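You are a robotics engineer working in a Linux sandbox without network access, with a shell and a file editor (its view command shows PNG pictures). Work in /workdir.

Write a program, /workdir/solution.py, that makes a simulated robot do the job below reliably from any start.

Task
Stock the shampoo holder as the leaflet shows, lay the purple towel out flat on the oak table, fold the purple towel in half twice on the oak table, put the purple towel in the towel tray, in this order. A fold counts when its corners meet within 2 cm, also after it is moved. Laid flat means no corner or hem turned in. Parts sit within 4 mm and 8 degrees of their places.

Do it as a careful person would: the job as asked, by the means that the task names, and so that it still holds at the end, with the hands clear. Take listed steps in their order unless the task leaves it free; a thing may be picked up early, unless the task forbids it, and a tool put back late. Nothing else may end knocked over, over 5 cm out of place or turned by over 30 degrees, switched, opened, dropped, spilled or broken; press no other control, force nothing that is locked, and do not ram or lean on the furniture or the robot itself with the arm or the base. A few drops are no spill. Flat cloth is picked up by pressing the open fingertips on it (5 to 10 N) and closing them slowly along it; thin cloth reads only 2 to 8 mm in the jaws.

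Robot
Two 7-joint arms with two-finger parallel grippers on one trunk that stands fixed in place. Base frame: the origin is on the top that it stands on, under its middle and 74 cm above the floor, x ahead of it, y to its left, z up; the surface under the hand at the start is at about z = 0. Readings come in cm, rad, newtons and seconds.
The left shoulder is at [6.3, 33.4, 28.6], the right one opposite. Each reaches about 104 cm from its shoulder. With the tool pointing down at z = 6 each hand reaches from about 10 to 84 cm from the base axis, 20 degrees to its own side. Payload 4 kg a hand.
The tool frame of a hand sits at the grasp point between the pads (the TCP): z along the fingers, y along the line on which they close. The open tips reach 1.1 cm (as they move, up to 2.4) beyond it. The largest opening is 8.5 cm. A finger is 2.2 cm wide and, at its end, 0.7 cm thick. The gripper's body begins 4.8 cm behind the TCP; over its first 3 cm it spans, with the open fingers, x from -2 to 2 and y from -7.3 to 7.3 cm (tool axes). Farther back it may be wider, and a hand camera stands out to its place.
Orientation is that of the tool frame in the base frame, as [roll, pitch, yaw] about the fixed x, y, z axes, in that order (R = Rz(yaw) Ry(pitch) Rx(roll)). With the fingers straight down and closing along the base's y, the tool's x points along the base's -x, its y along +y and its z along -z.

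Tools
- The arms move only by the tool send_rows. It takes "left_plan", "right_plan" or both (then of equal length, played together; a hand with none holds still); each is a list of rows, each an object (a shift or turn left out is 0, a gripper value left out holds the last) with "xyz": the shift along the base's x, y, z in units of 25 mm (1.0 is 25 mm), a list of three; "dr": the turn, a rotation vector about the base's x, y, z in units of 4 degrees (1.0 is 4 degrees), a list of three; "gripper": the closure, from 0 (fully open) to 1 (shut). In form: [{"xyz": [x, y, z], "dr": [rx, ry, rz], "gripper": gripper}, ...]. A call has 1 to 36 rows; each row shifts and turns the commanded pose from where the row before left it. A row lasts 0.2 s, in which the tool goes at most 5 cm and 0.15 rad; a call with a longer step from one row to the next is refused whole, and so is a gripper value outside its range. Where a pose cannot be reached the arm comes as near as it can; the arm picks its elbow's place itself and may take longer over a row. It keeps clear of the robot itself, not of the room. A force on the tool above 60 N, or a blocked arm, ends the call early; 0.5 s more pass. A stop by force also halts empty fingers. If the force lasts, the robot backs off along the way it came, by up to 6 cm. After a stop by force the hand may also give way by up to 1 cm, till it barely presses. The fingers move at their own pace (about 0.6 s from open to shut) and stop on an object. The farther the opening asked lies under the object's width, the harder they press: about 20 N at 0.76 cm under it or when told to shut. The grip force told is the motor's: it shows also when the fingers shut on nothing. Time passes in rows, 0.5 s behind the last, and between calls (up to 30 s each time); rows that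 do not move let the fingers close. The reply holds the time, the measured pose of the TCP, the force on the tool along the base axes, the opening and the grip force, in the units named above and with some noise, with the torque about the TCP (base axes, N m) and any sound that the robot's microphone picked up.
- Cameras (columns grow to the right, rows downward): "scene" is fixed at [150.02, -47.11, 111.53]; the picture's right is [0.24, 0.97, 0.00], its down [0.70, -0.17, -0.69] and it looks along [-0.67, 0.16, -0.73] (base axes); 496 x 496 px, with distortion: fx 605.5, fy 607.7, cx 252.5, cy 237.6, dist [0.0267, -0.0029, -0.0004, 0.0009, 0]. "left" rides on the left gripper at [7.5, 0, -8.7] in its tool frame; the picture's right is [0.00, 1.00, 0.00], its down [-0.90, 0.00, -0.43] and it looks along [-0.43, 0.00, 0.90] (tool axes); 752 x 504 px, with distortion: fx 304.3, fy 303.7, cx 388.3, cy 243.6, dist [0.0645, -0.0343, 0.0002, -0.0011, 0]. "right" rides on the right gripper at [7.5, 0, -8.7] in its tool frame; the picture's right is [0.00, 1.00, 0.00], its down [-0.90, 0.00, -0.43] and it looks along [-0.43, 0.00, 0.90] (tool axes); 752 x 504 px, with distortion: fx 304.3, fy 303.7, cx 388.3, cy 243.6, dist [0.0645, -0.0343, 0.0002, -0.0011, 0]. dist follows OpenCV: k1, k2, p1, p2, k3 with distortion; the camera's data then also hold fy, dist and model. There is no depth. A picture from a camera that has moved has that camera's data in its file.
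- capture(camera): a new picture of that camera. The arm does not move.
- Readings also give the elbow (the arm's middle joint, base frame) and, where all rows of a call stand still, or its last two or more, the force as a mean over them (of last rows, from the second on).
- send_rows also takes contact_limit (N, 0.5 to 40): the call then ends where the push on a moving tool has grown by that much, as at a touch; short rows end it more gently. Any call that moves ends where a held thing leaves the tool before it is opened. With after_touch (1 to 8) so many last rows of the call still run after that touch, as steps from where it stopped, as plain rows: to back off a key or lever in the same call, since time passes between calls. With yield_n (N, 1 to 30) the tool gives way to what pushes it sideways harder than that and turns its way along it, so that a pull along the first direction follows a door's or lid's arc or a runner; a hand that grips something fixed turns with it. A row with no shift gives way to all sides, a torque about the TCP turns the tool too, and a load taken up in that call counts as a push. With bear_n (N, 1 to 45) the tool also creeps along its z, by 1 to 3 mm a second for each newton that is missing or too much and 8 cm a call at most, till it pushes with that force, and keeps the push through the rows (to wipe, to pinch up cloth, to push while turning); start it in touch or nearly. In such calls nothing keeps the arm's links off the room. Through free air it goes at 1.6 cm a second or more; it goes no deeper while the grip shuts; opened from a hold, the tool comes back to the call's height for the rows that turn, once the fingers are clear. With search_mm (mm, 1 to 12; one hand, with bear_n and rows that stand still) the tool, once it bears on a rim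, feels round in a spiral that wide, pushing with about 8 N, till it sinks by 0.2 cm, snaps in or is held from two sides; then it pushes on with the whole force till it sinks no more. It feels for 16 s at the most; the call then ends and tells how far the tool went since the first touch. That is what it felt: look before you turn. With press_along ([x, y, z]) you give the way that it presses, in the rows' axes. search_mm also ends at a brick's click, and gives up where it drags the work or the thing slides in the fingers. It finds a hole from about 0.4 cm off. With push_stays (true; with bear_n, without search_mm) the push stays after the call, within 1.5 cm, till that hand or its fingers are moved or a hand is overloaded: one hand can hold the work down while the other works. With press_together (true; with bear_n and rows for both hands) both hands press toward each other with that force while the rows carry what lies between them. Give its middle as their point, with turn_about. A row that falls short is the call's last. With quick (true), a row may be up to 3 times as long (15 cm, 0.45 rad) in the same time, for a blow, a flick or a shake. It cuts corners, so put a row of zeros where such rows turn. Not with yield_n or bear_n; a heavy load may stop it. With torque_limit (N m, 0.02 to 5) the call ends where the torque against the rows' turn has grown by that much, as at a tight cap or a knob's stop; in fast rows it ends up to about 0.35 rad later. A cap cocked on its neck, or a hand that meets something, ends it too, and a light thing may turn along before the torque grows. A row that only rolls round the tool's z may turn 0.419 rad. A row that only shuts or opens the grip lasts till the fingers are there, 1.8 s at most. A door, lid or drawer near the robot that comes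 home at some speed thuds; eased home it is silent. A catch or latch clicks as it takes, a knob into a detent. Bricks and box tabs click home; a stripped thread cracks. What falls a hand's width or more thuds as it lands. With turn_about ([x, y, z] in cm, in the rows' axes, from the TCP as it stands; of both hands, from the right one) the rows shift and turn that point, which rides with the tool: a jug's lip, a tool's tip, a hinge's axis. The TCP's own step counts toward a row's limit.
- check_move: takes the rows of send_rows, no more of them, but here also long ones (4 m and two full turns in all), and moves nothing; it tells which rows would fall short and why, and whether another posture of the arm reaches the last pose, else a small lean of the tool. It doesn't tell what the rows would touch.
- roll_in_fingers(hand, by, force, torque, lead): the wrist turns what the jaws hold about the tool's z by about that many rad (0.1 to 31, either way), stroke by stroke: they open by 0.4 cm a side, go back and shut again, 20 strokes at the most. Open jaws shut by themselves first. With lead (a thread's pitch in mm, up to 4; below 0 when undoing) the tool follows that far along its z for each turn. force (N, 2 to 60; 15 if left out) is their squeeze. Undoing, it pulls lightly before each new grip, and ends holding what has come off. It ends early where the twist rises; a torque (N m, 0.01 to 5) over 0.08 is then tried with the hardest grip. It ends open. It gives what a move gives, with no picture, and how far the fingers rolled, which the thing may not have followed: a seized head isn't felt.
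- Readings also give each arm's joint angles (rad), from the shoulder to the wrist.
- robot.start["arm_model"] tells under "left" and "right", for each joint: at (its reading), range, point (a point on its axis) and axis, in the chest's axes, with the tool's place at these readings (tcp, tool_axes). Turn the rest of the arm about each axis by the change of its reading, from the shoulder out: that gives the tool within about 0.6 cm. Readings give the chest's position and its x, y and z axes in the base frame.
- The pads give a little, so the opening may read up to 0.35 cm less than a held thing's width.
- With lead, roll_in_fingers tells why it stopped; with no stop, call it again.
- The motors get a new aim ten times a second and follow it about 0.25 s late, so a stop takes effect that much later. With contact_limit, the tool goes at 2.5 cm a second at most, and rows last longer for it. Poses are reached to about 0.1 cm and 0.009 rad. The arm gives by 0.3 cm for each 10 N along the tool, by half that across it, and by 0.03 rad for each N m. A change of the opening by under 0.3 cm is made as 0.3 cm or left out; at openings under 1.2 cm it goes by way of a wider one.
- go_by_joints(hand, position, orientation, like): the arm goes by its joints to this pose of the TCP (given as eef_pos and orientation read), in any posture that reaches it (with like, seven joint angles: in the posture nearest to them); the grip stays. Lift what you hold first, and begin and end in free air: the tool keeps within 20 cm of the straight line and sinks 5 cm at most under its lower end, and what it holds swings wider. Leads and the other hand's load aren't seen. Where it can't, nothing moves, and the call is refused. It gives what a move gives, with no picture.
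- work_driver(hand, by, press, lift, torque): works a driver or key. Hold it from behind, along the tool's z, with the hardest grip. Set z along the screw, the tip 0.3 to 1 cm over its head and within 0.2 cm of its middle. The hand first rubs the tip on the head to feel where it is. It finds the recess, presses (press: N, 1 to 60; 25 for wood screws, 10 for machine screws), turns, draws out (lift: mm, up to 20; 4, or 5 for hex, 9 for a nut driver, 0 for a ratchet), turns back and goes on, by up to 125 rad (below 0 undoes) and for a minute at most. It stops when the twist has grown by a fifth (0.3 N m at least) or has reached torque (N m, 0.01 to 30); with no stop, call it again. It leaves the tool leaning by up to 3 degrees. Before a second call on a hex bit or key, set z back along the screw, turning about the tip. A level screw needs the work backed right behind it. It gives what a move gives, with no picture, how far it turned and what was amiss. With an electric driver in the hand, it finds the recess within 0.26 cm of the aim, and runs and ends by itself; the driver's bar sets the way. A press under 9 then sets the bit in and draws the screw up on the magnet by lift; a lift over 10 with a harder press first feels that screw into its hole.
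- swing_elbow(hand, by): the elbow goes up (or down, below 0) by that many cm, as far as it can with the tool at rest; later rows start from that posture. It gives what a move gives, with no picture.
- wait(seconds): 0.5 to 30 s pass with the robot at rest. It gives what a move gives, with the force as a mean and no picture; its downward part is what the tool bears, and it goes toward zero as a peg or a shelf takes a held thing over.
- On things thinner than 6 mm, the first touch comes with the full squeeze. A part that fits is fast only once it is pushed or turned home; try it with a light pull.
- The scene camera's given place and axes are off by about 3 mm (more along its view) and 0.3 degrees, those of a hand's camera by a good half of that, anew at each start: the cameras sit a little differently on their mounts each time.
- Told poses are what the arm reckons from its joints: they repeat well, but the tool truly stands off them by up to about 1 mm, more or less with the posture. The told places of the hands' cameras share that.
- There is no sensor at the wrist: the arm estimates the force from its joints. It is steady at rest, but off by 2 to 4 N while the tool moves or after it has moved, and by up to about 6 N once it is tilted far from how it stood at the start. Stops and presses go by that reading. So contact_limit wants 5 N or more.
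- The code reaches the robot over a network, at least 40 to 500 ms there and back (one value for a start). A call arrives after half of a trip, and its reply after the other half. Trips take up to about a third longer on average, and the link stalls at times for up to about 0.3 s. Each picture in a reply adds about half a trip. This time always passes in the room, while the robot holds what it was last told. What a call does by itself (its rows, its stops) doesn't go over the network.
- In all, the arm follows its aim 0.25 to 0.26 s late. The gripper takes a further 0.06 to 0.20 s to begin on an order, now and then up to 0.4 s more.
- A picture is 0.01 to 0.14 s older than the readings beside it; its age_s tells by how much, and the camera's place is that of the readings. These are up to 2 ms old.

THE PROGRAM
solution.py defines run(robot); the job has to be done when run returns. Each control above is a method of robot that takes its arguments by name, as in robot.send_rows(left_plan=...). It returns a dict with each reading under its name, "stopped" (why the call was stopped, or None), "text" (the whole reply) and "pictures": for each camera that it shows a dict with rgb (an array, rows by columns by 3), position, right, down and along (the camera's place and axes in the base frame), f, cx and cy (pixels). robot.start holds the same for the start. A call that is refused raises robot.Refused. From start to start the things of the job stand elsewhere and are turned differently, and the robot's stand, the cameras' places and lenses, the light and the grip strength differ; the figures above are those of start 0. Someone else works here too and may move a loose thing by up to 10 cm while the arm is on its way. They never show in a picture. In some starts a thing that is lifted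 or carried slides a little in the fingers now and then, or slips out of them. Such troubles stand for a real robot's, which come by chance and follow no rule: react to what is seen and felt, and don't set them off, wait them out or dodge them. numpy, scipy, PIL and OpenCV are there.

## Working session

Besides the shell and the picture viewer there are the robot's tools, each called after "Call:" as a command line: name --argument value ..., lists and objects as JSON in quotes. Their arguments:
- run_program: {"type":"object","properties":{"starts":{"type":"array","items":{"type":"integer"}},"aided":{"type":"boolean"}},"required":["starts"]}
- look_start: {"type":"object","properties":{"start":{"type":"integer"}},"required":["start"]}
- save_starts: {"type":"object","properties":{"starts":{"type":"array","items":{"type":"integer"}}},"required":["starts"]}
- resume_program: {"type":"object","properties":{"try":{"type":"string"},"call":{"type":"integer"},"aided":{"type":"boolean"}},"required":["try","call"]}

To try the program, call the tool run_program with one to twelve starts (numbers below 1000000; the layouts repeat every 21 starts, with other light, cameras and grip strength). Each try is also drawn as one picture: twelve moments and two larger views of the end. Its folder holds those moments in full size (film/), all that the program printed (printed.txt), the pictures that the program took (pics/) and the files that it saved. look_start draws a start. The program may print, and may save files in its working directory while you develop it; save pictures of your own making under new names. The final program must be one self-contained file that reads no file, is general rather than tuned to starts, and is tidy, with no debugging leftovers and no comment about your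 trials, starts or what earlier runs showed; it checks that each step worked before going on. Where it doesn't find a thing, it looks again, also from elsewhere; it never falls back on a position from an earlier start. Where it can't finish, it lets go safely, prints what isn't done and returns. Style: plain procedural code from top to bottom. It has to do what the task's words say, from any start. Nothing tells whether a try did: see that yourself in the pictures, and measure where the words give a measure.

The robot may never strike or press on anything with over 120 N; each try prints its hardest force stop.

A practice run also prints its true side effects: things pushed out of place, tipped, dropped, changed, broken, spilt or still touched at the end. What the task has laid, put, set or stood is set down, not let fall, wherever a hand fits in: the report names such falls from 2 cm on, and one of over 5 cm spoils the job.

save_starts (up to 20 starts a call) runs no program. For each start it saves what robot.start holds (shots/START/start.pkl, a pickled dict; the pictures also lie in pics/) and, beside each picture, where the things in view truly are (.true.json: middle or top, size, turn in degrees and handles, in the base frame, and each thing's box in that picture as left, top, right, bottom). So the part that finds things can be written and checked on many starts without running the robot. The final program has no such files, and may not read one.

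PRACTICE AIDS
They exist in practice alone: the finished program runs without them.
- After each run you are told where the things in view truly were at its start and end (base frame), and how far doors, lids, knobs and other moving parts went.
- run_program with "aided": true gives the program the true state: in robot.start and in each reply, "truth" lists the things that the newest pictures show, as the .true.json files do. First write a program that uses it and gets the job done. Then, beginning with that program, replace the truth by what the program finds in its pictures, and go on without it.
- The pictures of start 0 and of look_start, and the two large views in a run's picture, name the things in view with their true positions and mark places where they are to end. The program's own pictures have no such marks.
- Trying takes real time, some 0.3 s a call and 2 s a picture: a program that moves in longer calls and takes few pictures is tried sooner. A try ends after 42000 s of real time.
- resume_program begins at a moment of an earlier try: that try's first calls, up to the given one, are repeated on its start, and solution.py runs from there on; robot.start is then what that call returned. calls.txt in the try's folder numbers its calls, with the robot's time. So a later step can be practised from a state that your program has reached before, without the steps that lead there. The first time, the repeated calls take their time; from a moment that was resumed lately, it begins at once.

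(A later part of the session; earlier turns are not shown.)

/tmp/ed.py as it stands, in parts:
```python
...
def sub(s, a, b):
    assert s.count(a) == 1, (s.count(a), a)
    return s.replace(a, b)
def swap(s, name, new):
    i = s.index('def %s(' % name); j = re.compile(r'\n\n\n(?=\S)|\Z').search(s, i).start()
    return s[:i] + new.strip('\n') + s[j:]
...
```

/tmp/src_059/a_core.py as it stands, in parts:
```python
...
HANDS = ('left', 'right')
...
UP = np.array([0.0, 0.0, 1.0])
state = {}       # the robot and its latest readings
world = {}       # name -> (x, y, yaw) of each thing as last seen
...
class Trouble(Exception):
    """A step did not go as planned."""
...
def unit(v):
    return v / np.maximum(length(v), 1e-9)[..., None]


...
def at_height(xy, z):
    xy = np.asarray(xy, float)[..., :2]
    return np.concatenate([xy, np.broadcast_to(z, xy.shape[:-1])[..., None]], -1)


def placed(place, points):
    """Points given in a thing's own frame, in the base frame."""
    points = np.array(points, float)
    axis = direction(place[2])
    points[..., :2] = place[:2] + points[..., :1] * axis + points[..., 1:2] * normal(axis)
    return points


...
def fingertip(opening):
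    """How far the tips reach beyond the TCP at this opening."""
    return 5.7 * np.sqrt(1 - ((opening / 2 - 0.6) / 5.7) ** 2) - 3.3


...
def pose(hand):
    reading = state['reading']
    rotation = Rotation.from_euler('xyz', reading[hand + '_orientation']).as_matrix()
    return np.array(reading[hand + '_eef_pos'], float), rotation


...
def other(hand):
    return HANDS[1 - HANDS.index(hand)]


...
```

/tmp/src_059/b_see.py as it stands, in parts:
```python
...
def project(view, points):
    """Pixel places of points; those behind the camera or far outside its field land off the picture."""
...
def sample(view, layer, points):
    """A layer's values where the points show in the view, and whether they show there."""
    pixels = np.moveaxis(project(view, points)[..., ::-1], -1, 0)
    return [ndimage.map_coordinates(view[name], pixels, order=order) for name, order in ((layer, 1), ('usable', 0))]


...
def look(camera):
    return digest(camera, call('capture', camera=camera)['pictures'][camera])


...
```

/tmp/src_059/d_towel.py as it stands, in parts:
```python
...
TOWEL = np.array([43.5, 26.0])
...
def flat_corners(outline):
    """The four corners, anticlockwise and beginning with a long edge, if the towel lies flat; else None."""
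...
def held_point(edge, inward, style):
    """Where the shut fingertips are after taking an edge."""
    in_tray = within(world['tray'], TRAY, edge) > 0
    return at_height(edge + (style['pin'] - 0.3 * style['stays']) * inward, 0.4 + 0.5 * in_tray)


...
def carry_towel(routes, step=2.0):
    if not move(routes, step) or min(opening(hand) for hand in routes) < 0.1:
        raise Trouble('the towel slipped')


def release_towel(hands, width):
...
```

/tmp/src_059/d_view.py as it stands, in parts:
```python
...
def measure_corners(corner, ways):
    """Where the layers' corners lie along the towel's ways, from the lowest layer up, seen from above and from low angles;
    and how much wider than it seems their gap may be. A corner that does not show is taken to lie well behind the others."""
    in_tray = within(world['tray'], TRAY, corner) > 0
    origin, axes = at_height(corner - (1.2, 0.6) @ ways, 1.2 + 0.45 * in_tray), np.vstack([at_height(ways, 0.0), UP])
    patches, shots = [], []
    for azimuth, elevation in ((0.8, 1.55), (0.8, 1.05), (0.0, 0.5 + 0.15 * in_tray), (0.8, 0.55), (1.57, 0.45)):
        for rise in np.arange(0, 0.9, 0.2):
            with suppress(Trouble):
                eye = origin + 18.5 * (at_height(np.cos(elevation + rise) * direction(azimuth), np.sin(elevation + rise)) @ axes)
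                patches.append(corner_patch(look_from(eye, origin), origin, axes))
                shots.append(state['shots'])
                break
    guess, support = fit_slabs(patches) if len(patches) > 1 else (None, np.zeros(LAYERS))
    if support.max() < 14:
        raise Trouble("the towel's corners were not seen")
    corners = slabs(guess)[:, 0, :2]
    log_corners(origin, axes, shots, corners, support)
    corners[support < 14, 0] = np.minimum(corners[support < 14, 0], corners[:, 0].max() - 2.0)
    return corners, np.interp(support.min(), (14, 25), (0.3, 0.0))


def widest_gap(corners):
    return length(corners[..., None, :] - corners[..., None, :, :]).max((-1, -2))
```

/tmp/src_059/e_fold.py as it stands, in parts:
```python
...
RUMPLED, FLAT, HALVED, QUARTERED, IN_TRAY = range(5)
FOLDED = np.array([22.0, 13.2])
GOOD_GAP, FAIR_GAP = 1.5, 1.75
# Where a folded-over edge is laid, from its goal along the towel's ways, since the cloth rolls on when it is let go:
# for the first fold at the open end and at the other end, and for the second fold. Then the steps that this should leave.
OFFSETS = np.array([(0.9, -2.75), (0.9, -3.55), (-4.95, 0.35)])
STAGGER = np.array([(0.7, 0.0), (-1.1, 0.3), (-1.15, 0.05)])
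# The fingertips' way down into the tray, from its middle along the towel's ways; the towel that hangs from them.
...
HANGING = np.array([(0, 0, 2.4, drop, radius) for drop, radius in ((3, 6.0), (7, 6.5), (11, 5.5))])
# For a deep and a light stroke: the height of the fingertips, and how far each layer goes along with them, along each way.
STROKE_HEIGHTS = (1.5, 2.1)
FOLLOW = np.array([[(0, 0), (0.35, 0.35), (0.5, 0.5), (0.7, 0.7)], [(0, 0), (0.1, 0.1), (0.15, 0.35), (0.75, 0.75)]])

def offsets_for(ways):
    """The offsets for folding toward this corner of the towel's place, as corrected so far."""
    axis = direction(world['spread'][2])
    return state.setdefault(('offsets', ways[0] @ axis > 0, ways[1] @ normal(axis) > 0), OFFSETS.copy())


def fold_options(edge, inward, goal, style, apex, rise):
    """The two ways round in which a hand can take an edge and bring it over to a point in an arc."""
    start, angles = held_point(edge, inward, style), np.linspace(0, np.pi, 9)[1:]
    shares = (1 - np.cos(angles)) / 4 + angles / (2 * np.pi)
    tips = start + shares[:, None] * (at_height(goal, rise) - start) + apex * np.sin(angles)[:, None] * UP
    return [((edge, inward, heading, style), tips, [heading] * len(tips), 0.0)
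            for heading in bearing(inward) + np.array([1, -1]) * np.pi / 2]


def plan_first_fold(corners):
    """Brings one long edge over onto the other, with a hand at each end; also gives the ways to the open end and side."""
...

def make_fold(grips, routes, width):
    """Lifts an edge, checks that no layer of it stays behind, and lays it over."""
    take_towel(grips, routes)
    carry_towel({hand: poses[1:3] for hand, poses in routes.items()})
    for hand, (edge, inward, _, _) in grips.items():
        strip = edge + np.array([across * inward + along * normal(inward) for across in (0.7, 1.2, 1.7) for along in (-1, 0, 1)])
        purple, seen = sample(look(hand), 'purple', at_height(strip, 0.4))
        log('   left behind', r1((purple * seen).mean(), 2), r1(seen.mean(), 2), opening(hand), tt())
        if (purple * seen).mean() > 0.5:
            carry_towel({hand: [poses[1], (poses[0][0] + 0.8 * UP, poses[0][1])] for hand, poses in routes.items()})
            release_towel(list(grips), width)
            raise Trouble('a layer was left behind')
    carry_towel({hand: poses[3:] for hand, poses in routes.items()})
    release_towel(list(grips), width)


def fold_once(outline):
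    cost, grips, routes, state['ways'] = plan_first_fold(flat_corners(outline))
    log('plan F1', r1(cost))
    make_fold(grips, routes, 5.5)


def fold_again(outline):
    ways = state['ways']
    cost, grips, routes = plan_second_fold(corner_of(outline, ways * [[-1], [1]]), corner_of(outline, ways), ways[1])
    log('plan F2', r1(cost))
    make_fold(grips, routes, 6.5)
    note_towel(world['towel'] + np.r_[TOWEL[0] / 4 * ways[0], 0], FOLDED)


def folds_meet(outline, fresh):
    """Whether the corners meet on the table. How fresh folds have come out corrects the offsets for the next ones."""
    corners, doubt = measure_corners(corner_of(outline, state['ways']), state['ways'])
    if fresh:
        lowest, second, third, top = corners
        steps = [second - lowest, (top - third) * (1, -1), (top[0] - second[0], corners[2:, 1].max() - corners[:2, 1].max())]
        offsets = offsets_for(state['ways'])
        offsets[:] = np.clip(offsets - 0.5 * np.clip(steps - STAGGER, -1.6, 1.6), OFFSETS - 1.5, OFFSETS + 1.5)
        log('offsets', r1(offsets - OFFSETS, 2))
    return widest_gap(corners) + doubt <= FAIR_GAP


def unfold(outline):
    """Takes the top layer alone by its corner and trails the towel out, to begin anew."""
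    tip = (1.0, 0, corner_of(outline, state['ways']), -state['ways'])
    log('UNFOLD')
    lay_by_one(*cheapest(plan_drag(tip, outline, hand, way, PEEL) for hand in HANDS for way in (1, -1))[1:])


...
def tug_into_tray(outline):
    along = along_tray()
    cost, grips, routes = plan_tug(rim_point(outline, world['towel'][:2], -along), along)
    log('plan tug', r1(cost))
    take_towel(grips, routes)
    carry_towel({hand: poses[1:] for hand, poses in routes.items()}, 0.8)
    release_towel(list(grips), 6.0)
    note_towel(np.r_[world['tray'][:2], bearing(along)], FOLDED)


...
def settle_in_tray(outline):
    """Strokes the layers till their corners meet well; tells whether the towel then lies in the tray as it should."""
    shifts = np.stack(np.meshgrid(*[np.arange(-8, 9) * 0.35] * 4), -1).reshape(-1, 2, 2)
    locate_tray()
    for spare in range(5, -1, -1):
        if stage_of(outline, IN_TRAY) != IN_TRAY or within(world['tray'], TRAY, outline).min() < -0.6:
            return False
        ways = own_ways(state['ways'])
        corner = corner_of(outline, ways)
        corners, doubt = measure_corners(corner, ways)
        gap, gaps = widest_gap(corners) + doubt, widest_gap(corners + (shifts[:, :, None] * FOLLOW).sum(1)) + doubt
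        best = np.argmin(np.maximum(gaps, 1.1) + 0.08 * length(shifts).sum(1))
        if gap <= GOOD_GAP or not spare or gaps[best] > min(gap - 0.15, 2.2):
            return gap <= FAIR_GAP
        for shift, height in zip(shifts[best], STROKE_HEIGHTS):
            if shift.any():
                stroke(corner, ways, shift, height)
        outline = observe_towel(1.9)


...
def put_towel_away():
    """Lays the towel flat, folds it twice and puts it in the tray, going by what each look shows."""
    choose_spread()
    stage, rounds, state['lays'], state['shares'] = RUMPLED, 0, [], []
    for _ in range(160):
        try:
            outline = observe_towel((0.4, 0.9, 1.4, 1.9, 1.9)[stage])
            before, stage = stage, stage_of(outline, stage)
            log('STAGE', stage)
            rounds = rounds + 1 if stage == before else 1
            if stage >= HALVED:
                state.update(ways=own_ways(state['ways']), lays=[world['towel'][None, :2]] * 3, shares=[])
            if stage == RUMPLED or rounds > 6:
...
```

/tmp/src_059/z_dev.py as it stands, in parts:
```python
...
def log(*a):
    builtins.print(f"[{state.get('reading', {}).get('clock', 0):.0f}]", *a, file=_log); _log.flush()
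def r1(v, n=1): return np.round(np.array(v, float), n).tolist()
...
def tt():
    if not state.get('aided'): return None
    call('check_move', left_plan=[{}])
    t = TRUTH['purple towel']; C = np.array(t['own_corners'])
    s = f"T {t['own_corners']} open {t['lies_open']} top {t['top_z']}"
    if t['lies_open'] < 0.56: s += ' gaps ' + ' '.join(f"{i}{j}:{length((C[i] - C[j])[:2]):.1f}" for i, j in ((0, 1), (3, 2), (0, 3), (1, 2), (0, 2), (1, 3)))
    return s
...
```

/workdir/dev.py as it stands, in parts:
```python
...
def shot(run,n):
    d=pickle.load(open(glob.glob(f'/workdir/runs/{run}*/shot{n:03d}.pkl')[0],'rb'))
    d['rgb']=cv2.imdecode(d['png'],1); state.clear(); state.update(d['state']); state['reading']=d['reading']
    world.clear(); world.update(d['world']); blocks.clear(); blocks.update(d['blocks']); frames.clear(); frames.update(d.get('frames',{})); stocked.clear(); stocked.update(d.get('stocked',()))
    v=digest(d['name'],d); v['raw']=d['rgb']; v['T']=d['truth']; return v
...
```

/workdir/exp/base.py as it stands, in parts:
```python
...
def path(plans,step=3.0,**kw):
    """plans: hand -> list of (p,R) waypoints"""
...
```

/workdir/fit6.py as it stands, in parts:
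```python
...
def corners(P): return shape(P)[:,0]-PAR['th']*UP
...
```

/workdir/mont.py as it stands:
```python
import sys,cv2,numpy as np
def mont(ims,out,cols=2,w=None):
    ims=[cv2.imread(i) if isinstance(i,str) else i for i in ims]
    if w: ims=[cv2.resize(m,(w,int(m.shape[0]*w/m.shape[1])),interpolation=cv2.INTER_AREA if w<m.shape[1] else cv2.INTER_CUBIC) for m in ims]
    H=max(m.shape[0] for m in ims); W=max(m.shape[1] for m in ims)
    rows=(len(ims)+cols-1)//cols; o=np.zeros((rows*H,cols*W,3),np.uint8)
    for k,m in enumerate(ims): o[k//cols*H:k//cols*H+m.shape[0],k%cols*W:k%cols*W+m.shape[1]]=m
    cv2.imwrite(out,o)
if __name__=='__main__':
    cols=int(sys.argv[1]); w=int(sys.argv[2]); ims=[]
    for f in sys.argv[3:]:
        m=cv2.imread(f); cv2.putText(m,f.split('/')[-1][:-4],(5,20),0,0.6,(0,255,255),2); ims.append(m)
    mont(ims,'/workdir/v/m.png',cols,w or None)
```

```bash
cd /workdir; for d in runs/059_* runs/058_*; do grep -A2 'CORNERS tray' $d/log.txt | grep -v -e '^--' | sed -e 's/shots \[[^]]*, \([0-9]*\)\]/s\1/' | paste - - - | awk -v d=${d##*start} '{print d, $0}' | sed -e 's/CORNERS tray//' -e 's/  */ /g' | cut -c1-230; done | sort -k4 -n
```

```text
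149 [842] 	 EST 0.91 u 0.9 1.6 1.5 0.9 v 0.8 0.2 0.2 0.1 support 23 s91	 TRU 1.44 u 0.8 1.6 1.5 0.8 v 0.9 -0.3 0.3 -0.0 z 1.0 1.3 2.0 2.8
190 [628] 	 EST 1.05 u 1.6 1.0 0.9 0.6 v 1.0 0.9 0.5 0.7 support 53 s81 all [122.0, 58.0, 53.0, 81.0]	 TRU 1.61 u 1.6 0.8 0.8 0.5 v 1.0 -0.4 0.9 0.5 z 1.2 1.5 1.8 2.8
180 [1378] 	 EST 1.21 u 0.5 1.3 0.5 0.2 v 0.2 -0.4 0.6 0.1 support 60 s137	 TRU 1.24 u 0.6 1.5 0.6 0.3 v 0.5 -0.2 0.6 0.1 z 0.7 1.6 1.8 2.4
172 [681] 	 EST 1.27 u 1.3 0.9 1.1 0.0 v 0.2 0.2 -0.0 0.4 support 37 s80	 TRU 1.28 u 1.3 1.0 1.1 -0.0 v 0.4 -0.2 0.1 0.5 z 1.0 1.5 2.1 2.6
188 [794] 	 EST 1.28 u 0.7 1.2 1.4 0.2 v 0.9 0.3 -0.2 0.1 support 39 s100	 TRU 1.30 u 0.8 1.3 1.5 0.2 v 0.9 0.4 -0.2 -0.0 z 0.9 1.3 1.9 2.6
199 [1283] 	 EST 1.28 u 0.1 1.4 0.5 0.4 v 0.3 0.2 0.7 0.6 support 37 s146 all [37.0, 150.0, 61.0, 57.0]	 TRU 1.39 u 0.1 1.4 0.4 0.0 v 0.2 0.1 0.7 0.5 z 0.7 1.4 1.9 2.6
207 [1217] 	 EST 1.29 u 1.4 1.4 1.1 0.2 v -0.3 0.3 0.7 0.2 support 35 s116 all [35.0, 58.0, 118.0, 63.0]	 TRU 1.25 u 1.4 1.4 1.2 0.3 v -0.2 0.4 0.8 0.2 z 0.7 1.3 1.8 2.5
190 [1054] 	 EST 1.30 u 1.2 0.8 1.4 0.3 v 1.0 0.4 -0.2 0.3 support 40 s116 all [193.0, 46.0, 40.0, 91.0]	 TRU 1.75 u 1.4 1.1 1.7 0.0 v 0.9 0.3 -0.5 0.1 z 0.7 1.3 1.8 2.5
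192 [1341] 	 EST 1.41 u 0.7 1.5 0.7 0.1 v 0.2 0.1 0.6 0.3 support 55 s129 all [55.0, 76.0, 91.0, 89.0]	 TRU 1.42 u 0.9 1.6 0.8 0.2 v 0.4 0.3 0.6 0.3 z 0.7 1.5 2.0 2.6
184 [1275] 	 EST 1.46 u 1.4 1.3 1.0 0.1 v 1.0 0.3 0.4 0.2 support 25 s125	 TRU 1.55 u 1.3 1.5 1.0 0.1 v 0.8 -0.0 0.0 -0.1 z 0.7 1.5 2.0 2.6
192 [688] 	 EST 1.46 u -0.1 1.2 1.2 -0.3 v 0.7 0.6 0.3 0.5 support 54 s83 all [54.0, 116.0, 78.0, 68.0]	 TRU 1.44 u 0.0 1.2 1.3 -0.2 v 0.7 0.5 0.2 0.4 z 0.7 1.3 1.9 2.5
198 [626] 	 EST 1.49 u 0.9 1.4 1.3 -0.0 v 0.7 0.1 0.2 0.6 support 49 s83 all [106.0, 78.0, 49.0, 120.0]	 TRU 1.52 u 0.8 1.3 1.2 -0.1 v 0.7 0.2 0.2 0.7 z 0.7 1.2 2.0 2.5
153 [1417] 	 EST 1.52 u -0.1 0.7 1.2 -0.3 v 0.7 0.0 0.1 0.2 support 2 s145	 TRU 2.92 u -1.8 -0.2 1.0 -0.4 v 0.7 0.3 0.0 0.2 z 0.7 1.0 1.5 2.4
166 [620] 	 EST 1.52 u 1.2 1.2 -0.2 0.1 v 0.9 0.6 0.2 0.3 support 14 s79	 TRU 1.43 u 0.4 1.1 1.0 -0.1 v 1.4 1.1 0.8 0.3 z 0.8 1.3 1.9 2.5
203 [891] 	 EST 1.58 u 1.0 1.6 0.9 1.0 v 0.2 -0.8 0.4 -1.2 support 33 s92 all [105.0, 33.0, 115.0, 37.0]	 TRU 1.98 u 1.0 1.7 1.1 1.1 v 0.2 -0.8 0.5 -1.5 z 0.7 1.3 2.2 2.5
188 [730] 	 EST 1.62 u 0.7 1.2 1.3 -0.3 v 0.9 0.3 -0.2 -0.4 support 35 s94	 TRU 1.75 u 0.8 1.3 1.4 -0.3 v 0.9 0.3 -0.3 -0.5 z 0.9 1.3 1.9 2.6
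207 [1165] 	 EST 1.62 u 1.2 1.3 1.0 -0.0 v -0.7 0.1 0.5 0.4 support 30 s110 all [30.0, 64.0, 110.0, 54.0]	 TRU 1.58 u 1.4 1.4 1.2 0.0 v -0.4 0.2 0.6 0.4 z 0.7 1.3 1.8 2.4
172 [1354] 	 EST 1.74 u -0.5 1.2 1.2 -0.1 v 0.7 0.2 0.2 0.6 support 37 s144	 TRU 1.84 u -0.5 1.3 1.2 -0.5 v 0.7 0.2 0.1 0.5 z 0.7 1.3 1.9 2.6
172 [629] 	 EST 1.75 u 1.2 0.8 0.9 -0.5 v 0.3 -0.2 0.0 0.4 support 45 s75	 TRU 1.84 u 1.3 1.0 1.1 -0.6 v 0.4 -0.1 0.1 0.5 z 1.0 1.5 2.2 2.6
192 [633] 	 EST 1.77 u 0.4 1.3 1.2 -0.5 v 0.5 0.5 0.2 0.5 support 48 s77 all [48.0, 96.0, 74.0, 60.0]	 TRU 1.72 u 0.5 1.3 1.3 -0.4 v 0.5 0.5 0.2 0.3 z 0.7 1.4 1.9 2.5
178 [1233] 	 EST 1.79 u 0.9 1.4 1.2 -0.3 v 0.3 0.7 0.4 0.2 support 13 s130	 TRU 1.90 u 1.2 1.4 1.1 -0.5 v 0.6 -0.2 0.1 -0.0 z 1.0 1.5 2.0 2.5
199 [1230] 	 EST 1.79 u 0.2 1.4 0.3 -0.1 v -0.2 -0.3 0.5 0.6 support 20 s140 all [20.0, 110.0, 91.0, 71.0]	 TRU 2.01 u 0.2 1.4 0.3 -0.5 v -0.4 -0.4 0.3 0.4 z 0.7 1.4 1.8 2.5
190 [582] 	 EST 1.81 u 1.5 0.7 0.6 -0.2 v 1.1 0.7 0.7 0.5 support 40 s75 all [153.0, 51.0, 40.0, 59.0]	 TRU 1.96 u 1.5 0.7 0.6 -0.4 v 0.9 -0.6 0.7 0.3 z 1.4 1.5 1.8 2.7
180 [1330] 	 EST 1.82 u 0.3 1.3 0.5 -0.4 v 0.3 -0.5 0.4 0.0 support 55 s131	 TRU 1.84 u 0.4 1.3 0.5 -0.5 v 0.4 -0.3 0.5 0.1 z 0.7 1.6 1.8 2.5
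181 [505] 	 EST 1.87 u 0.6 1.3 1.0 0.4 v 0.9 -0.8 -0.2 -0.0 support 25 s72	 TRU 1.80 u 0.5 1.2 0.6 0.1 v 1.3 -0.4 0.0 0.2 z 0.7 1.3 1.9 2.5
184 [1217] 	 EST 1.95 u 1.3 1.3 0.8 -0.2 v 1.0 0.3 0.3 -0.2 support 48 s119	 TRU 1.82 u 1.2 1.3 0.8 -0.2 v 0.8 -0.0 0.0 -0.5 z 0.7 1.5 2.1 2.6
176 [784] 	 EST 1.99 u 0.5 1.0 1.2 -0.7 v -0.9 -0.9 -0.3 0.2 support 2 s131	 TRU 2.69 u -0.5 1.2 1.3 -0.7 v -0.7 -1.8 -0.3 0.0 z 0.7 0.9 1.5 2.3
199 [1180] 	 EST 1.99 u -0.7 1.3 1.1 -0.4 v 0.7 0.4 0.6 0.5 support 40 s134 all [40.0, 50.0, 106.0, 92.0]	 TRU 1.90 u -0.6 1.3 1.2 -0.4 v 0.5 0.0 0.4 0.4 z 0.7 1.2 1.7 2.4
176 [1236] 	 EST 2.00 u 1.0 1.2 1.1 -0.3 v 0.4 -1.0 -0.6 0.3 support 20 s176	 TRU 2.14 u 1.2 1.4 1.2 -0.3 v 0.5 -1.2 -0.8 0.1 z 0.8 1.4 2.1 2.6
172 [1240] 	 EST 2.10 u 0.3 1.3 1.0 -0.8 v 0.4 0.3 0.2 0.5 support 32 s132	 TRU 2.33 u 0.4 1.3 1.1 -1.0 v 0.5 0.2 0.1 0.4 z 0.7 1.3 1.9 2.6
172 [1297] 	 EST 2.10 u -0.2 1.3 1.0 -0.8 v 0.5 0.3 0.2 0.5 support 38 s138	 TRU 2.28 u -0.1 1.3 1.1 -1.0 v 0.5 0.2 0.2 0.6 z 0.7 1.3 1.9 2.6
204 [1248] 	 EST 2.14 u 1.5 -0.1 0.8 0.1 v -0.8 0.7 0.5 0.3 support 34 s117 all [56.0, 34.0, 56.0, 55.0]	 TRU 2.50 u 1.4 -0.3 0.5 0.0 v -0.8 1.0 0.4 0.2 z 0.7 1.1 1.3 2.6
184 [647] 	 EST 2.15 u -1.0 1.1 0.4 0.9 v 0.3 0.1 0.5 0.4 support 5 s77	 TRU 2.11 u -0.9 0.4 1.2 0.8 v 0.3 -0.8 -0.1 0.1 z 0.7 1.1 1.5 2.3
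172 [1182] 	 EST 2.19 u 0.5 1.3 1.0 -0.9 v 0.3 0.1 0.1 0.4 support 29 s126	 TRU 2.64 u 0.6 1.4 1.2 -1.2 v 0.3 -0.0 0.0 0.4 z 0.7 1.3 1.9 2.5
176 [1276] 	 EST 2.27 u 0.8 1.2 1.1 -0.2 v 0.8 -1.5 -0.5 0.1 support 18 s182	 TRU 1.71 u 1.0 1.3 1.2 -0.0 v 0.9 -0.8 -0.4 -0.0 z 0.8 1.4 2.1 2.6
203 [835] 	 EST 2.35 u 0.8 1.6 0.8 1.2 v 0.8 -0.6 0.5 -1.5 support 41 s86 all [140.0, 43.0, 95.0, 41.0]	 TRU 2.50 u 0.8 1.6 0.9 1.3 v 0.8 -0.5 0.6 -1.6 z 0.7 1.3 2.2 2.5
166 [1327] 	 EST 2.41 u -0.5 1.2 1.3 -0.8 v 1.1 -0.0 -0.2 0.8 support 33 s146	 TRU 2.69 u -0.7 1.0 1.2 -1.2 v 1.1 -0.1 -0.4 0.9 z 0.7 1.0 1.7 2.1
203 [767] 	 EST 2.47 u 1.5 1.5 0.6 -0.6 v -0.2 -0.8 0.5 0.5 support 33 s80 all [104.0, 33.0, 110.0, 67.0]	 TRU 2.43 u 1.5 1.6 0.7 -0.5 v -0.2 -0.9 0.6 0.5 z 0.7 1.3 2.0 2.5
199 [1128] 	 EST 2.53 u -0.0 1.5 0.8 -0.9 v -0.0 -0.3 0.4 0.4 support 19 s128 all [19.0, 72.0, 133.0, 65.0]	 TRU 2.66 u 0.0 1.6 0.9 -1.0 v -0.3 -0.4 0.2 0.3 z 0.7 1.4 1.8 2.4
204 [1316] 	 EST 2.91 u 1.6 -0.7 1.1 0.8 v -0.8 1.1 0.0 -0.3 support 44 s123 all [44.0, 90.0, 68.0, 51.0]	 TRU 3.40 u 1.4 -1.2 0.8 0.7 v -1.0 1.2 -0.2 -0.6 z 1.0 1.2 1.5 2.8
188 [1246] 	 EST 2.97 u 0.9 1.3 0.1 -1.0 v 0.4 -1.5 -0.7 0.4 support 26 s138	 TRU 3.00 u 1.1 1.3 0.1 -1.1 v 0.3 -1.6 -0.7 0.3 z 0.7 1.3 2.0 2.1
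179 [1207] 	 EST 3.11 u 0.6 1.2 0.9 -0.9 v -0.5 -2.1 -2.2 0.3 support 21 s109	 TRU 3.26 u 0.7 1.3 -1.0 1.0 v -0.5 -2.1 0.3 -2.1 z 0.7 1.4 2.1 2.1
166 [1286] 	 EST 3.67 u 0.4 1.0 1.1 -1.8 v -1.4 -1.4 -1.5 0.8 support 21 s140	 TRU 3.92 u 0.5 1.0 -2.2 1.0 v -1.2 -1.2 0.9 -1.4 z 0.7 1.3 1.8 2.0
```

```bash
cd /workdir; cat > t_fin.py <<'EOF'
from dev import *
ims=[]
for a in sys.argv[1:]:
    r,n=a.split(':'); v=shot(r,int(n)); t=world['tray']
    G=placed(t,np.stack(np.meshgrid(np.arange(-11,11,0.06),np.arange(-16,16,0.06)),-1))
    px=project(v,at_height(G,2.0)).astype(np.float32)
    im=cv2.remap(v['raw'],px[...,0],px[...,1],cv2.INTER_CUBIC); im[10:14,10:10+33]=(255,0,0)
    cv2.putText(im,a[-7:],(60,20),0,0.6,(0,0,0),2); ims.append(im[...,::-1])
mont(ims,'v/m.png',5,None)
EOF
python3 t_fin.py 059_start190:76 059_start190:111 059_start199:141 059_start207:111 059_start192:124 059_start192:78 059_start198:78 059_start203:87 058_start180:132 058_start188:95
```

```text
(no output)
```

View /workdir/v/m.png

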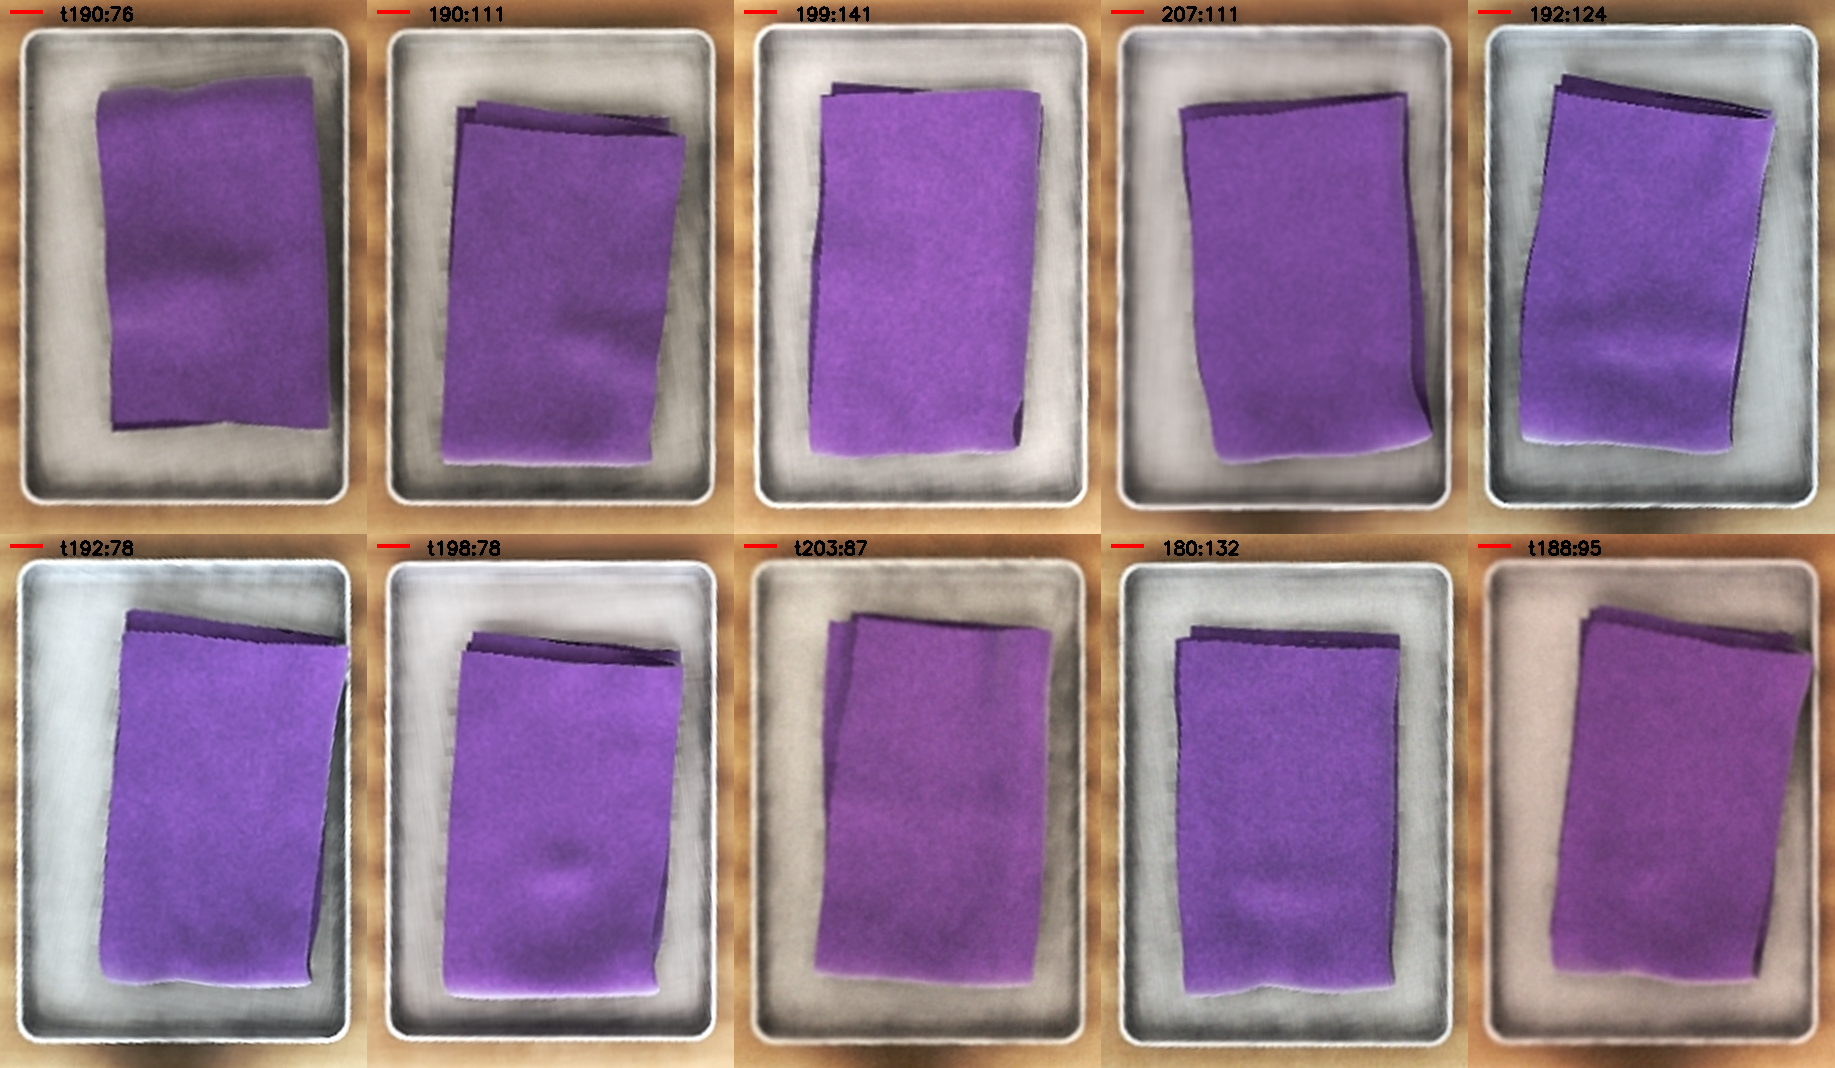

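```bash
cd /workdir; cat /tmp/ed.py; cat t_194.py; grep -v -e shot -e 'no room' -e 'no plan' runs/059_start194/log.txt | cut -c1-220 | sed -n 30,60p
```

```text
import re
def sub(s, a, b):
    assert s.count(a) == 1, (s.count(a), a)
    return s.replace(a, b)
def swap(s, name, new):
    i = s.index('def %s(' % name); j = re.compile(r'\n\n\n(?=\S)|\Z').search(s, i).start()
    return s[:i] + new.strip('\n') + s[j:]
def cut(s, name):
    i = s.index('def %s(' % name); m = re.compile(r'\n\n\n(?=\S)|\Z').search(s, i)
    return s[:i] + s[m.end():], s[i:m.start()]
from dev import *
f=lambda x:' '.join(f'{a:5.1f}' for a in np.ravel(x))
v=shot('059_start194',41); name='mask tub'
print(world, blocks['leaflet'], blocks['holder'], frames[name])
for sb in (1,2,4):
    state['setbacks']=sb
    frame=frame_to_grip(name); axis=frame[1][:,2]
    tilts=np.arange(-1.05,1.1,0.15)
    for flip in (0,np.pi):
        takes=np.array([tool(bearing(axis)+flip,t) for t in tilts])
        P=grip_position(name,frame,takes)
        for hand in HANDS[1:]:
            print(sb,flip,hand,'room',f(grip_room(hand,name,frame,takes,finger_gap())))
            print('        slack',f(slack(hand,P,takes))); print('        clear',f(clearance(hand,(P,takes),4.9+finger_gap(),ignore=[name,'towel'],alone=True)))
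[130] plan rinse bottle right 13.0 [54.9, -43.3, 0.8] [-0.0, -0.0, -1.0] [0.0, -0.0, -1.0]
[132] pre [0.06, -0.04, 0.0] 0.76 [[48.6, -19.8, 5.8], ('tilt', 0), ('foot_top_z', [0.0, 11.5])]
[138] grip 3.67 ([-0.01, 0.06, 2.22], [[48.5, -19.8, 5.8], ('tilt', 0), ('foot_top_z', [0.0, 11.5])])
[146] slide [0.02, 0.02, -0.02] [-1.81, -1.83]
[146] hover ([-0.07, 0.07, 2.15], [[54.8, -43.2, 10.8], ('tilt', 0), ('foot_top_z', [5.0, 16.6])]) [0.02, 0.0, 2.42] [54.9, -43.28, 0.8] [54.78, -43.15]
[151]    > 78 stopped in row 15 (right hand): the force on the tool changed by as much as was asked; the commanded pose now lies on the row's line, as far along as the tool got
[151] down [54.92, -43.33, 0.76] [-1.0, -1.0, 1.0] ([-0.13, 0.04, 2.18], [[54.8, -43.2, 6.6], ('tilt', 0), ('foot_top_z', [0.8, 12.3])])
[154] left [[54.8, -43.2, 6.6], ('tilt', 0), ('foot_top_z', [0.8, 12.3])] [54.78, -43.15]
[154] plan tonic bottle right 13.0 [58.6, -47.9, 0.8] [-0.0, -0.0, -1.0] [0.0, -0.0, -1.0]
[156] holder [52.17, -45.53, -0.89] 0.73 [52.0, -45.4, 1.5] -51.0
[156] check rinse bottle 0.07 1.0
[156] check shampoo bottle 0.23 0.96
[159] nadir [67.3, -37.53, 0.0] 1.0 [[67.2, -37.4, 5.8], ('tilt', 0), ('foot_top_z', [0.0, 11.5])]
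[159] plan tonic bottle right 13.0 [58.7, -47.9, 0.8] [-0.0, -0.0, -1.0] [0.0, -0.0, -1.0]
[163] pre [-0.07, 0.1, 0.0] 0.55 [[67.2, -37.4, 5.8], ('tilt', 0), ('foot_top_z', [0.0, 11.5])]
[170] grip 3.67 ([-0.14, 0.02, 2.23], [[67.4, -37.5, 5.8], ('tilt', 0), ('foot_top_z', [0.0, 11.5])])
[176] slide [0.01, 0.04, 0.01] [-1.59, -1.6]
[176] hover ([-0.23, 0.06, 2.19], [[58.6, -47.7, 10.8], ('tilt', 0), ('foot_top_z', [5.0, 16.5])]) [-0.04, 0.01, 2.43] [58.67, -47.89, 0.8] [58.51, -47.75]
[181]    > 97 stopped in row 16 (right hand): the force on the tool changed by as much as was asked; the commanded pose now lies on the row's line, as far along as the tool got
[181] down [58.77, -47.89, 0.81] [-1.2, -1.4, -0.1] ([-0.15, 0.0, 2.24], [[58.7, -47.8, 6.6], ('tilt', 0), ('foot_top_z', [0.8, 12.3])])
[184] left [[58.7, -47.8, 6.6], ('tilt', 0), ('foot_top_z', [0.8, 12.3])] [58.51, -47.75]
[184] plan mask tub right 10.5 [47.5, -44.3, 0.8] [0.07, -0.13, -0.99] [0.11, 0.11, -0.99]
[186] holder [52.1, -45.51, -0.89] 0.72 [52.0, -45.4, 1.5] -51.0
[186] check rinse bottle 0.1 1.0
[186] check shampoo bottle 0.17 0.9
[186] check tonic bottle 0.18 0.94
[189] nadir [72.45, -47.79, 0.0] 0.92 [[72.4, -47.6, 2.1], ('tilt', 0), ('foot_top_z', [0.0, 4.2])]
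[189] plan mask tub right 10.5 [47.4, -44.3, 0.8] [0.07, -0.13, -0.99] [0.11, 0.11, -0.99]
[197]    elbow [1.1, 8.6, 2.5] [0.6, 4.4, 0.7] 1.7
[197] pre [0.06, 0.07, 0.0] 0.67 [[72.4, -47.6, 2.1], ('tilt', 0), ('foot_top_z', [0.0, 4.2])]
[202] grip 4.84 ([0.35, 0.0, 1.93], [[72.4, -47.6, 2.1], ('tilt', 0), ('foot_top_z', [0.0, 4.2])])
```

```bash
cd /workdir; python3 - <<'EOF'
import sys; sys.path.insert(0,'/tmp')
from ed import *
s=open('src/e_fold.py').read()
s=sub(s,"GOOD_GAP, FAIR_GAP = 1.5, 1.75\n","GOOD_GAP = 1.3\nARC = np.linspace(0, np.pi, 9)\n")
s=sub(s,"OFFSETS = np.array([(0.9, -2.75), (0.9, -3.55), (-4.95, 0.35)])\nSTAGGER = np.array([(0.7, 0.0), (-1.1, 0.3), (-1.15, 0.05)])",
 "OFFSETS = np.array([(0.9, -2.8), (0.9, -3.55), (-4.95, 0.35)])\nSTAGGER = np.array([(0.7, -0.25), (-1.1, 0.25), (-1.15, 0.05)])")
s=sub(s,"""# For a deep and a light stroke: the height of the fingertips, and how far each layer goes along with them, along each way.
STROKE_HEIGHTS = (1.5, 2.1)
FOLLOW = np.array([[(0, 0), (0.35, 0.35), (0.5, 0.5), (0.7, 0.7)], [(0, 0), (0.1, 0.1), (0.15, 0.35), (0.75, 0.75)]])""",
"""# For a deep and a light stroke: the height of the fingertips, and how far each layer goes along with them.
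STROKE_HEIGHTS = (1.5, 2.2)
FOLLOW = np.array([(0, 0.42, 0.62, 0.78), (0, 0.16, 0.32, 0.78)])""")
s=sub(s,"""    start, angles = held_point(edge, inward, style), np.linspace(0, np.pi, 9)[1:]
    shares = (1 - np.cos(angles)) / 4 + angles / (2 * np.pi)
    tips = start + shares[:, None] * (at_height(goal, rise) - start) + apex * np.sin(angles)[:, None] * UP
""","""    start, shares = held_point(edge, inward, style), (1 - np.cos(ARC)) / 4 + ARC / (2 * np.pi)
    tips = (start + np.outer(shares, at_height(goal, rise) - start) + np.outer(apex * np.sin(ARC), UP))[1:]
""")
s=sub(s,'''def make_fold(grips, routes, width):
    """Lifts an edge, checks that no layer of it stays behind, and lays it over."""''','''def bring_over(grips, routes):
    """Lifts an edge, checks that no layer of it stays behind, and lays it over, still holding it."""''')
s=sub(s,"""            release_towel(list(grips), width)
            raise Trouble('a layer""","""            release_towel(list(grips), 6.0)
            raise Trouble('a layer""")
s=sub(s,"""poses[3:] for hand, poses in routes.items()})
    release_towel(list(grips), width)
""","""poses[3:] for hand, poses in routes.items()})


def overshoot(hand, across):
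    \"\"\"How far a held edge will pass the one below it when let go, going by the width from that one to the crease.\"\"\"
    (position, rotation), steps = pose(hand), np.arange(-15, 10, 0.05)
    along = unit(pose(other(hand))[0] - position)
    starts = position + fingertip(0.5) * rotation[:, 2] + np.outer(np.arange(-0.5, 2, 0.2), along)
    purple = sample(look(hand), 'purple', at_height(starts[:, None, :2] + np.outer(steps, across), 1.0))[0] > 0.5
    widths = [np.ptp(steps[line]) if line.any() else 0.0 for line in ndimage.binary_opening(purple, np.ones((1, 9)))]
    log('   widths', hand, r1(np.percentile(widths, 75), 2), r1(widths[::2], 2))
    return TOWEL[1] - 0.7 - 2 * np.percentile(widths, 75)
""")
s=swap(s,'fold_once','''
def fold_once(outline):
    """Lays one long edge over, and does so again in a shorter or longer arc till the crease lies in the middle."""
    _, grips, routes, ways = plan_first_fold(flat_corners(outline))
    log('plan F1', r1(_))
    bring_over(grips, routes)
    hands = sorted(HANDS, key=lambda hand: -grips[hand][0] @ ways[0])
    wanted, cuts = (STAGGER + offsets_for(ways) - OFFSETS)[:2, 1], np.zeros(2)
    outward, arcs = np.outer(np.sin(ARC), UP) - np.outer(np.cos(ARC), at_height(ways[1], 0.0)), routes
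    for _ in range(4):
        errors = np.array([overshoot(hand, ways[1]) for hand in hands]) - wanted
        log('   OVER', r1(errors + wanted, 2), 'wanted', r1(wanted, 2), 'cuts', r1(cuts, 2), tt())
        if not 0.7 < abs(errors).max() < 5.5:
            break
        cuts, back = np.clip(cuts + errors, -1.5, 4.0), {hand: arcs[hand][7:4:-1] for hand in hands}
        arcs = {hand: [(position - cut * way, rotation) for (position, rotation), way in zip(routes[hand], outward)]
                for hand, cut in zip(hands, cuts)}
        carry_towel({hand: back[hand] + arcs[hand][3:] for hand in hands})
    release_towel(hands, 5.5)
    state['ways'] = ways
''')
s=sub(s,"    make_fold(grips, routes, 6.5)\n","    bring_over(grips, routes)\n    release_towel(list(grips), 6.5)\n")
s=sub(s,'''def folds_meet(''','''def fair_gap():
    """The widest measured gap between corners that is let pass; the margin shrinks each time the towel is begun anew."""
    return min(1.5 + 0.04 * state['beginnings'], 1.8)


def folds_meet(''')
s=sub(s,"widest_gap(corners) + doubt <= FAIR_GAP","widest_gap(corners) + doubt <= min(fair_gap() + 0.2, 1.9)")
s=sub(s,"return gap <= FAIR_GAP","return gap <= fair_gap()")
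s=sub(s,"    log('UNFOLD')\n","    log('UNFOLD')\n    state['beginnings'] += 1\n")
s=sub(s,"for spare in range(5, -1, -1):","for spare in range(6, -1, -1):")
s=sub(s,"widest_gap(corners + (shifts[:, :, None] * FOLLOW).sum(1)) + doubt","widest_gap(corners + FOLLOW.T @ shifts) + doubt")
s=sub(s,"np.maximum(gaps, 1.1)","np.maximum(gaps, 0.95)")
s=sub(s,"gaps[best] > min(gap - 0.15, 2.2)","gaps[best] > min(gap - 0.15, 2.0)")
s=sub(s,"    stage, rounds, state['lays'], state['shares'] = RUMPLED, 0, [], []\n","    state.update(lays=[], shares=[], beginnings=0)\n    stage, rounds = RUMPLED, 0\n")
open('src/e_fold.py','w').write(s)
s=open('src/d_view.py').read()
s=sub(s,"""    corners[support < 14, 0] = np.minimum(corners[support < 14, 0], corners[:, 0].max() - 2.0)
    return corners, np.interp(support.min(), (14, 25), (0.3, 0.0))""","""    support[0] += 0 if in_tray else 12
    corners[support < 14, 0] = np.minimum(corners[support < 14, 0], corners[:, 0].max() - 2.0)
    return corners, np.interp(support.min(), (14, 32), (0.3, 0.0))""")
open('src/d_view.py','w').write(s)
EOF
grep -v -e shot -e 'no room' -e 'no plan' runs/059_start194/log.txt | cut -c1-220 | sed -n 61,72p; python3 t_194.py | head -14 | cut -c1-900; python3 sh.py 2 750 059_start194:38,39
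```

```text
[214]    > 116 stopped in row 10 (right hand): the held thing left the tool; the commanded pose is now the measured one
[214] TROUBLE the right hand did not arrive [[43.0, -54.6, 2.4], ('tilt', 88), ('foot_top_z', [-0.8, 5.7])]
[230] search mask tub 0.94 [41.5, -54.6, 4.4] [44.87, -54.4, 2.28] [-0.96, -0.2, 0.2] centre [43.0, -54.8, 2.7] [[43.0, -54.6, 2.4], ('tilt', 88), ('foot_top_z', [-0.8, 5.7])]
[236] holder [52.04, -45.5, -0.89] 0.71 [52.0, -45.4, 1.5] -51.0
[236] check rinse bottle 0.14 1.0
[236] check shampoo bottle 0.1 0.88
[236] check tonic bottle 0.4 0.97
[251] search mask tub 0.96 [41.5, -54.6, 4.3] [44.79, -54.4, 2.29] [-0.95, -0.21, 0.24] centre [42.9, -54.8, 2.8] [[43.0, -54.6, 2.4], ('tilt', 88), ('foot_top_z', [-0.8, 5.7])]
[258] holder [52.13, -45.5, -0.89] 0.73 [52.0, -45.4, 1.5] -51.0
[258] check rinse bottle 0.07 1.0
[258] check shampoo bottle 0.21 0.89
[258] check tonic bottle 0.16 0.95
{'table': array([ 29.37559446, -22.13114323,   2.35684764]), 'tray': array([15.81341478, 16.56674659,  2.36155514]), 'leaflet': array([ 25.99874338, -55.10005495,  -0.76513662]), 'holder': array([ 52.10170257, -45.50581471,  -0.89206058]), 'towel': array([ 36.98032761, -19.86639595,   1.15838586])} [(np.float64(27.26280325166841), np.float64(-53.78370482722817), np.float64(-0.7651366176659673), 21.0, np.float64(7.825), 0, np.float64(3.3125)), (np.float64(26.65891163528376), np.float64(-54.41257757372411), np.float64(-0.7651366176659673), 21.0, np.float64(6.953125), 0, np.float64(6.625)), (np.float64(26.055020018899114), np.float64(-55.04145032022004), np.float64(-0.7651366176659673), 21.0, np.float64(6.081250000000001), 0, np.float64(9.9375)), (np.float64(25.451128402514467), np.float64(-55.67032306671597), np.float64(-0.7651366176659673), 21.0, np.float64(5.2093750000000005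), 0, np.floa
       [-0.26098741, -0.94419943, -0.20093036],
       [-0.95460638,  0.22147633,  0.19918556]]))
1 0 right room -271.2 -270.3 -250.6 -116.5 -41.3 -36.1 -27.3 -16.9 -16.4 -16.5 -16.8 -17.4 -18.1 -19.0 -59.0
        slack  -0.5  -2.7  -5.9  -1.6   2.6   0.1   2.3   7.3  12.9  18.7  18.3  14.9  11.6   8.5   3.3
        clear  -7.8  -7.5  -6.3  -4.1  -2.1  -1.8  -1.5  -1.0  -1.0  -1.0  -1.0  -1.0  -1.1  -1.1  -2.8
1 3.141592653589793 right room -52.6 -20.5 -19.6 -18.6 -17.7 -16.8 -16.4 -38.6 -67.0 -91.9 -122.0 -146.0 -135.9 -166.9 -167.5
        slack   1.3   1.1   1.1   1.5   2.2   3.4   5.5   7.3   2.3   0.1   2.6   5.5   4.3   4.0   4.7
        clear  -2.5  -1.1  -1.1  -1.0  -1.0  -1.0  -1.0  -2.0  -3.3  -4.5  -6.0  -7.1  -6.7  -8.1  -8.2
2 0 right room -267.0 -266.1 -246.4 -112.3 -37.1 -28.7 -20.5 -17.9 -16.2 -14.3 -12.4 -10.6 -11.0 -12.5 -54.8
        slack  -0.5  -2.7  -5.9  -1.6   2.6   0.1   2.3   7.3  12.9  18.7  18.3  14.9  11.6   8.5   3.3
        clear  -7.8  -7.5  -6.3  -4.1  -2.1  -1.7  -1.3  -1.2  -1.2  -1.1  -1.0  -0.9  -0.9  -1.0  -2.8
2 3.141592653589793 right room -48.4 -14.0 -12.5 -11.8 -13.3 -14.6 -16.2 -34.4 -62.8 -87.7 -117.8 -141.8 -131.7 -162.7 -163.3
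        slack   1.3   1.1   1.1   1.5   2.2   3.4   5.5   7.3   2.3   0.1   2.6   5.5   4.3   4.0   4.7
```

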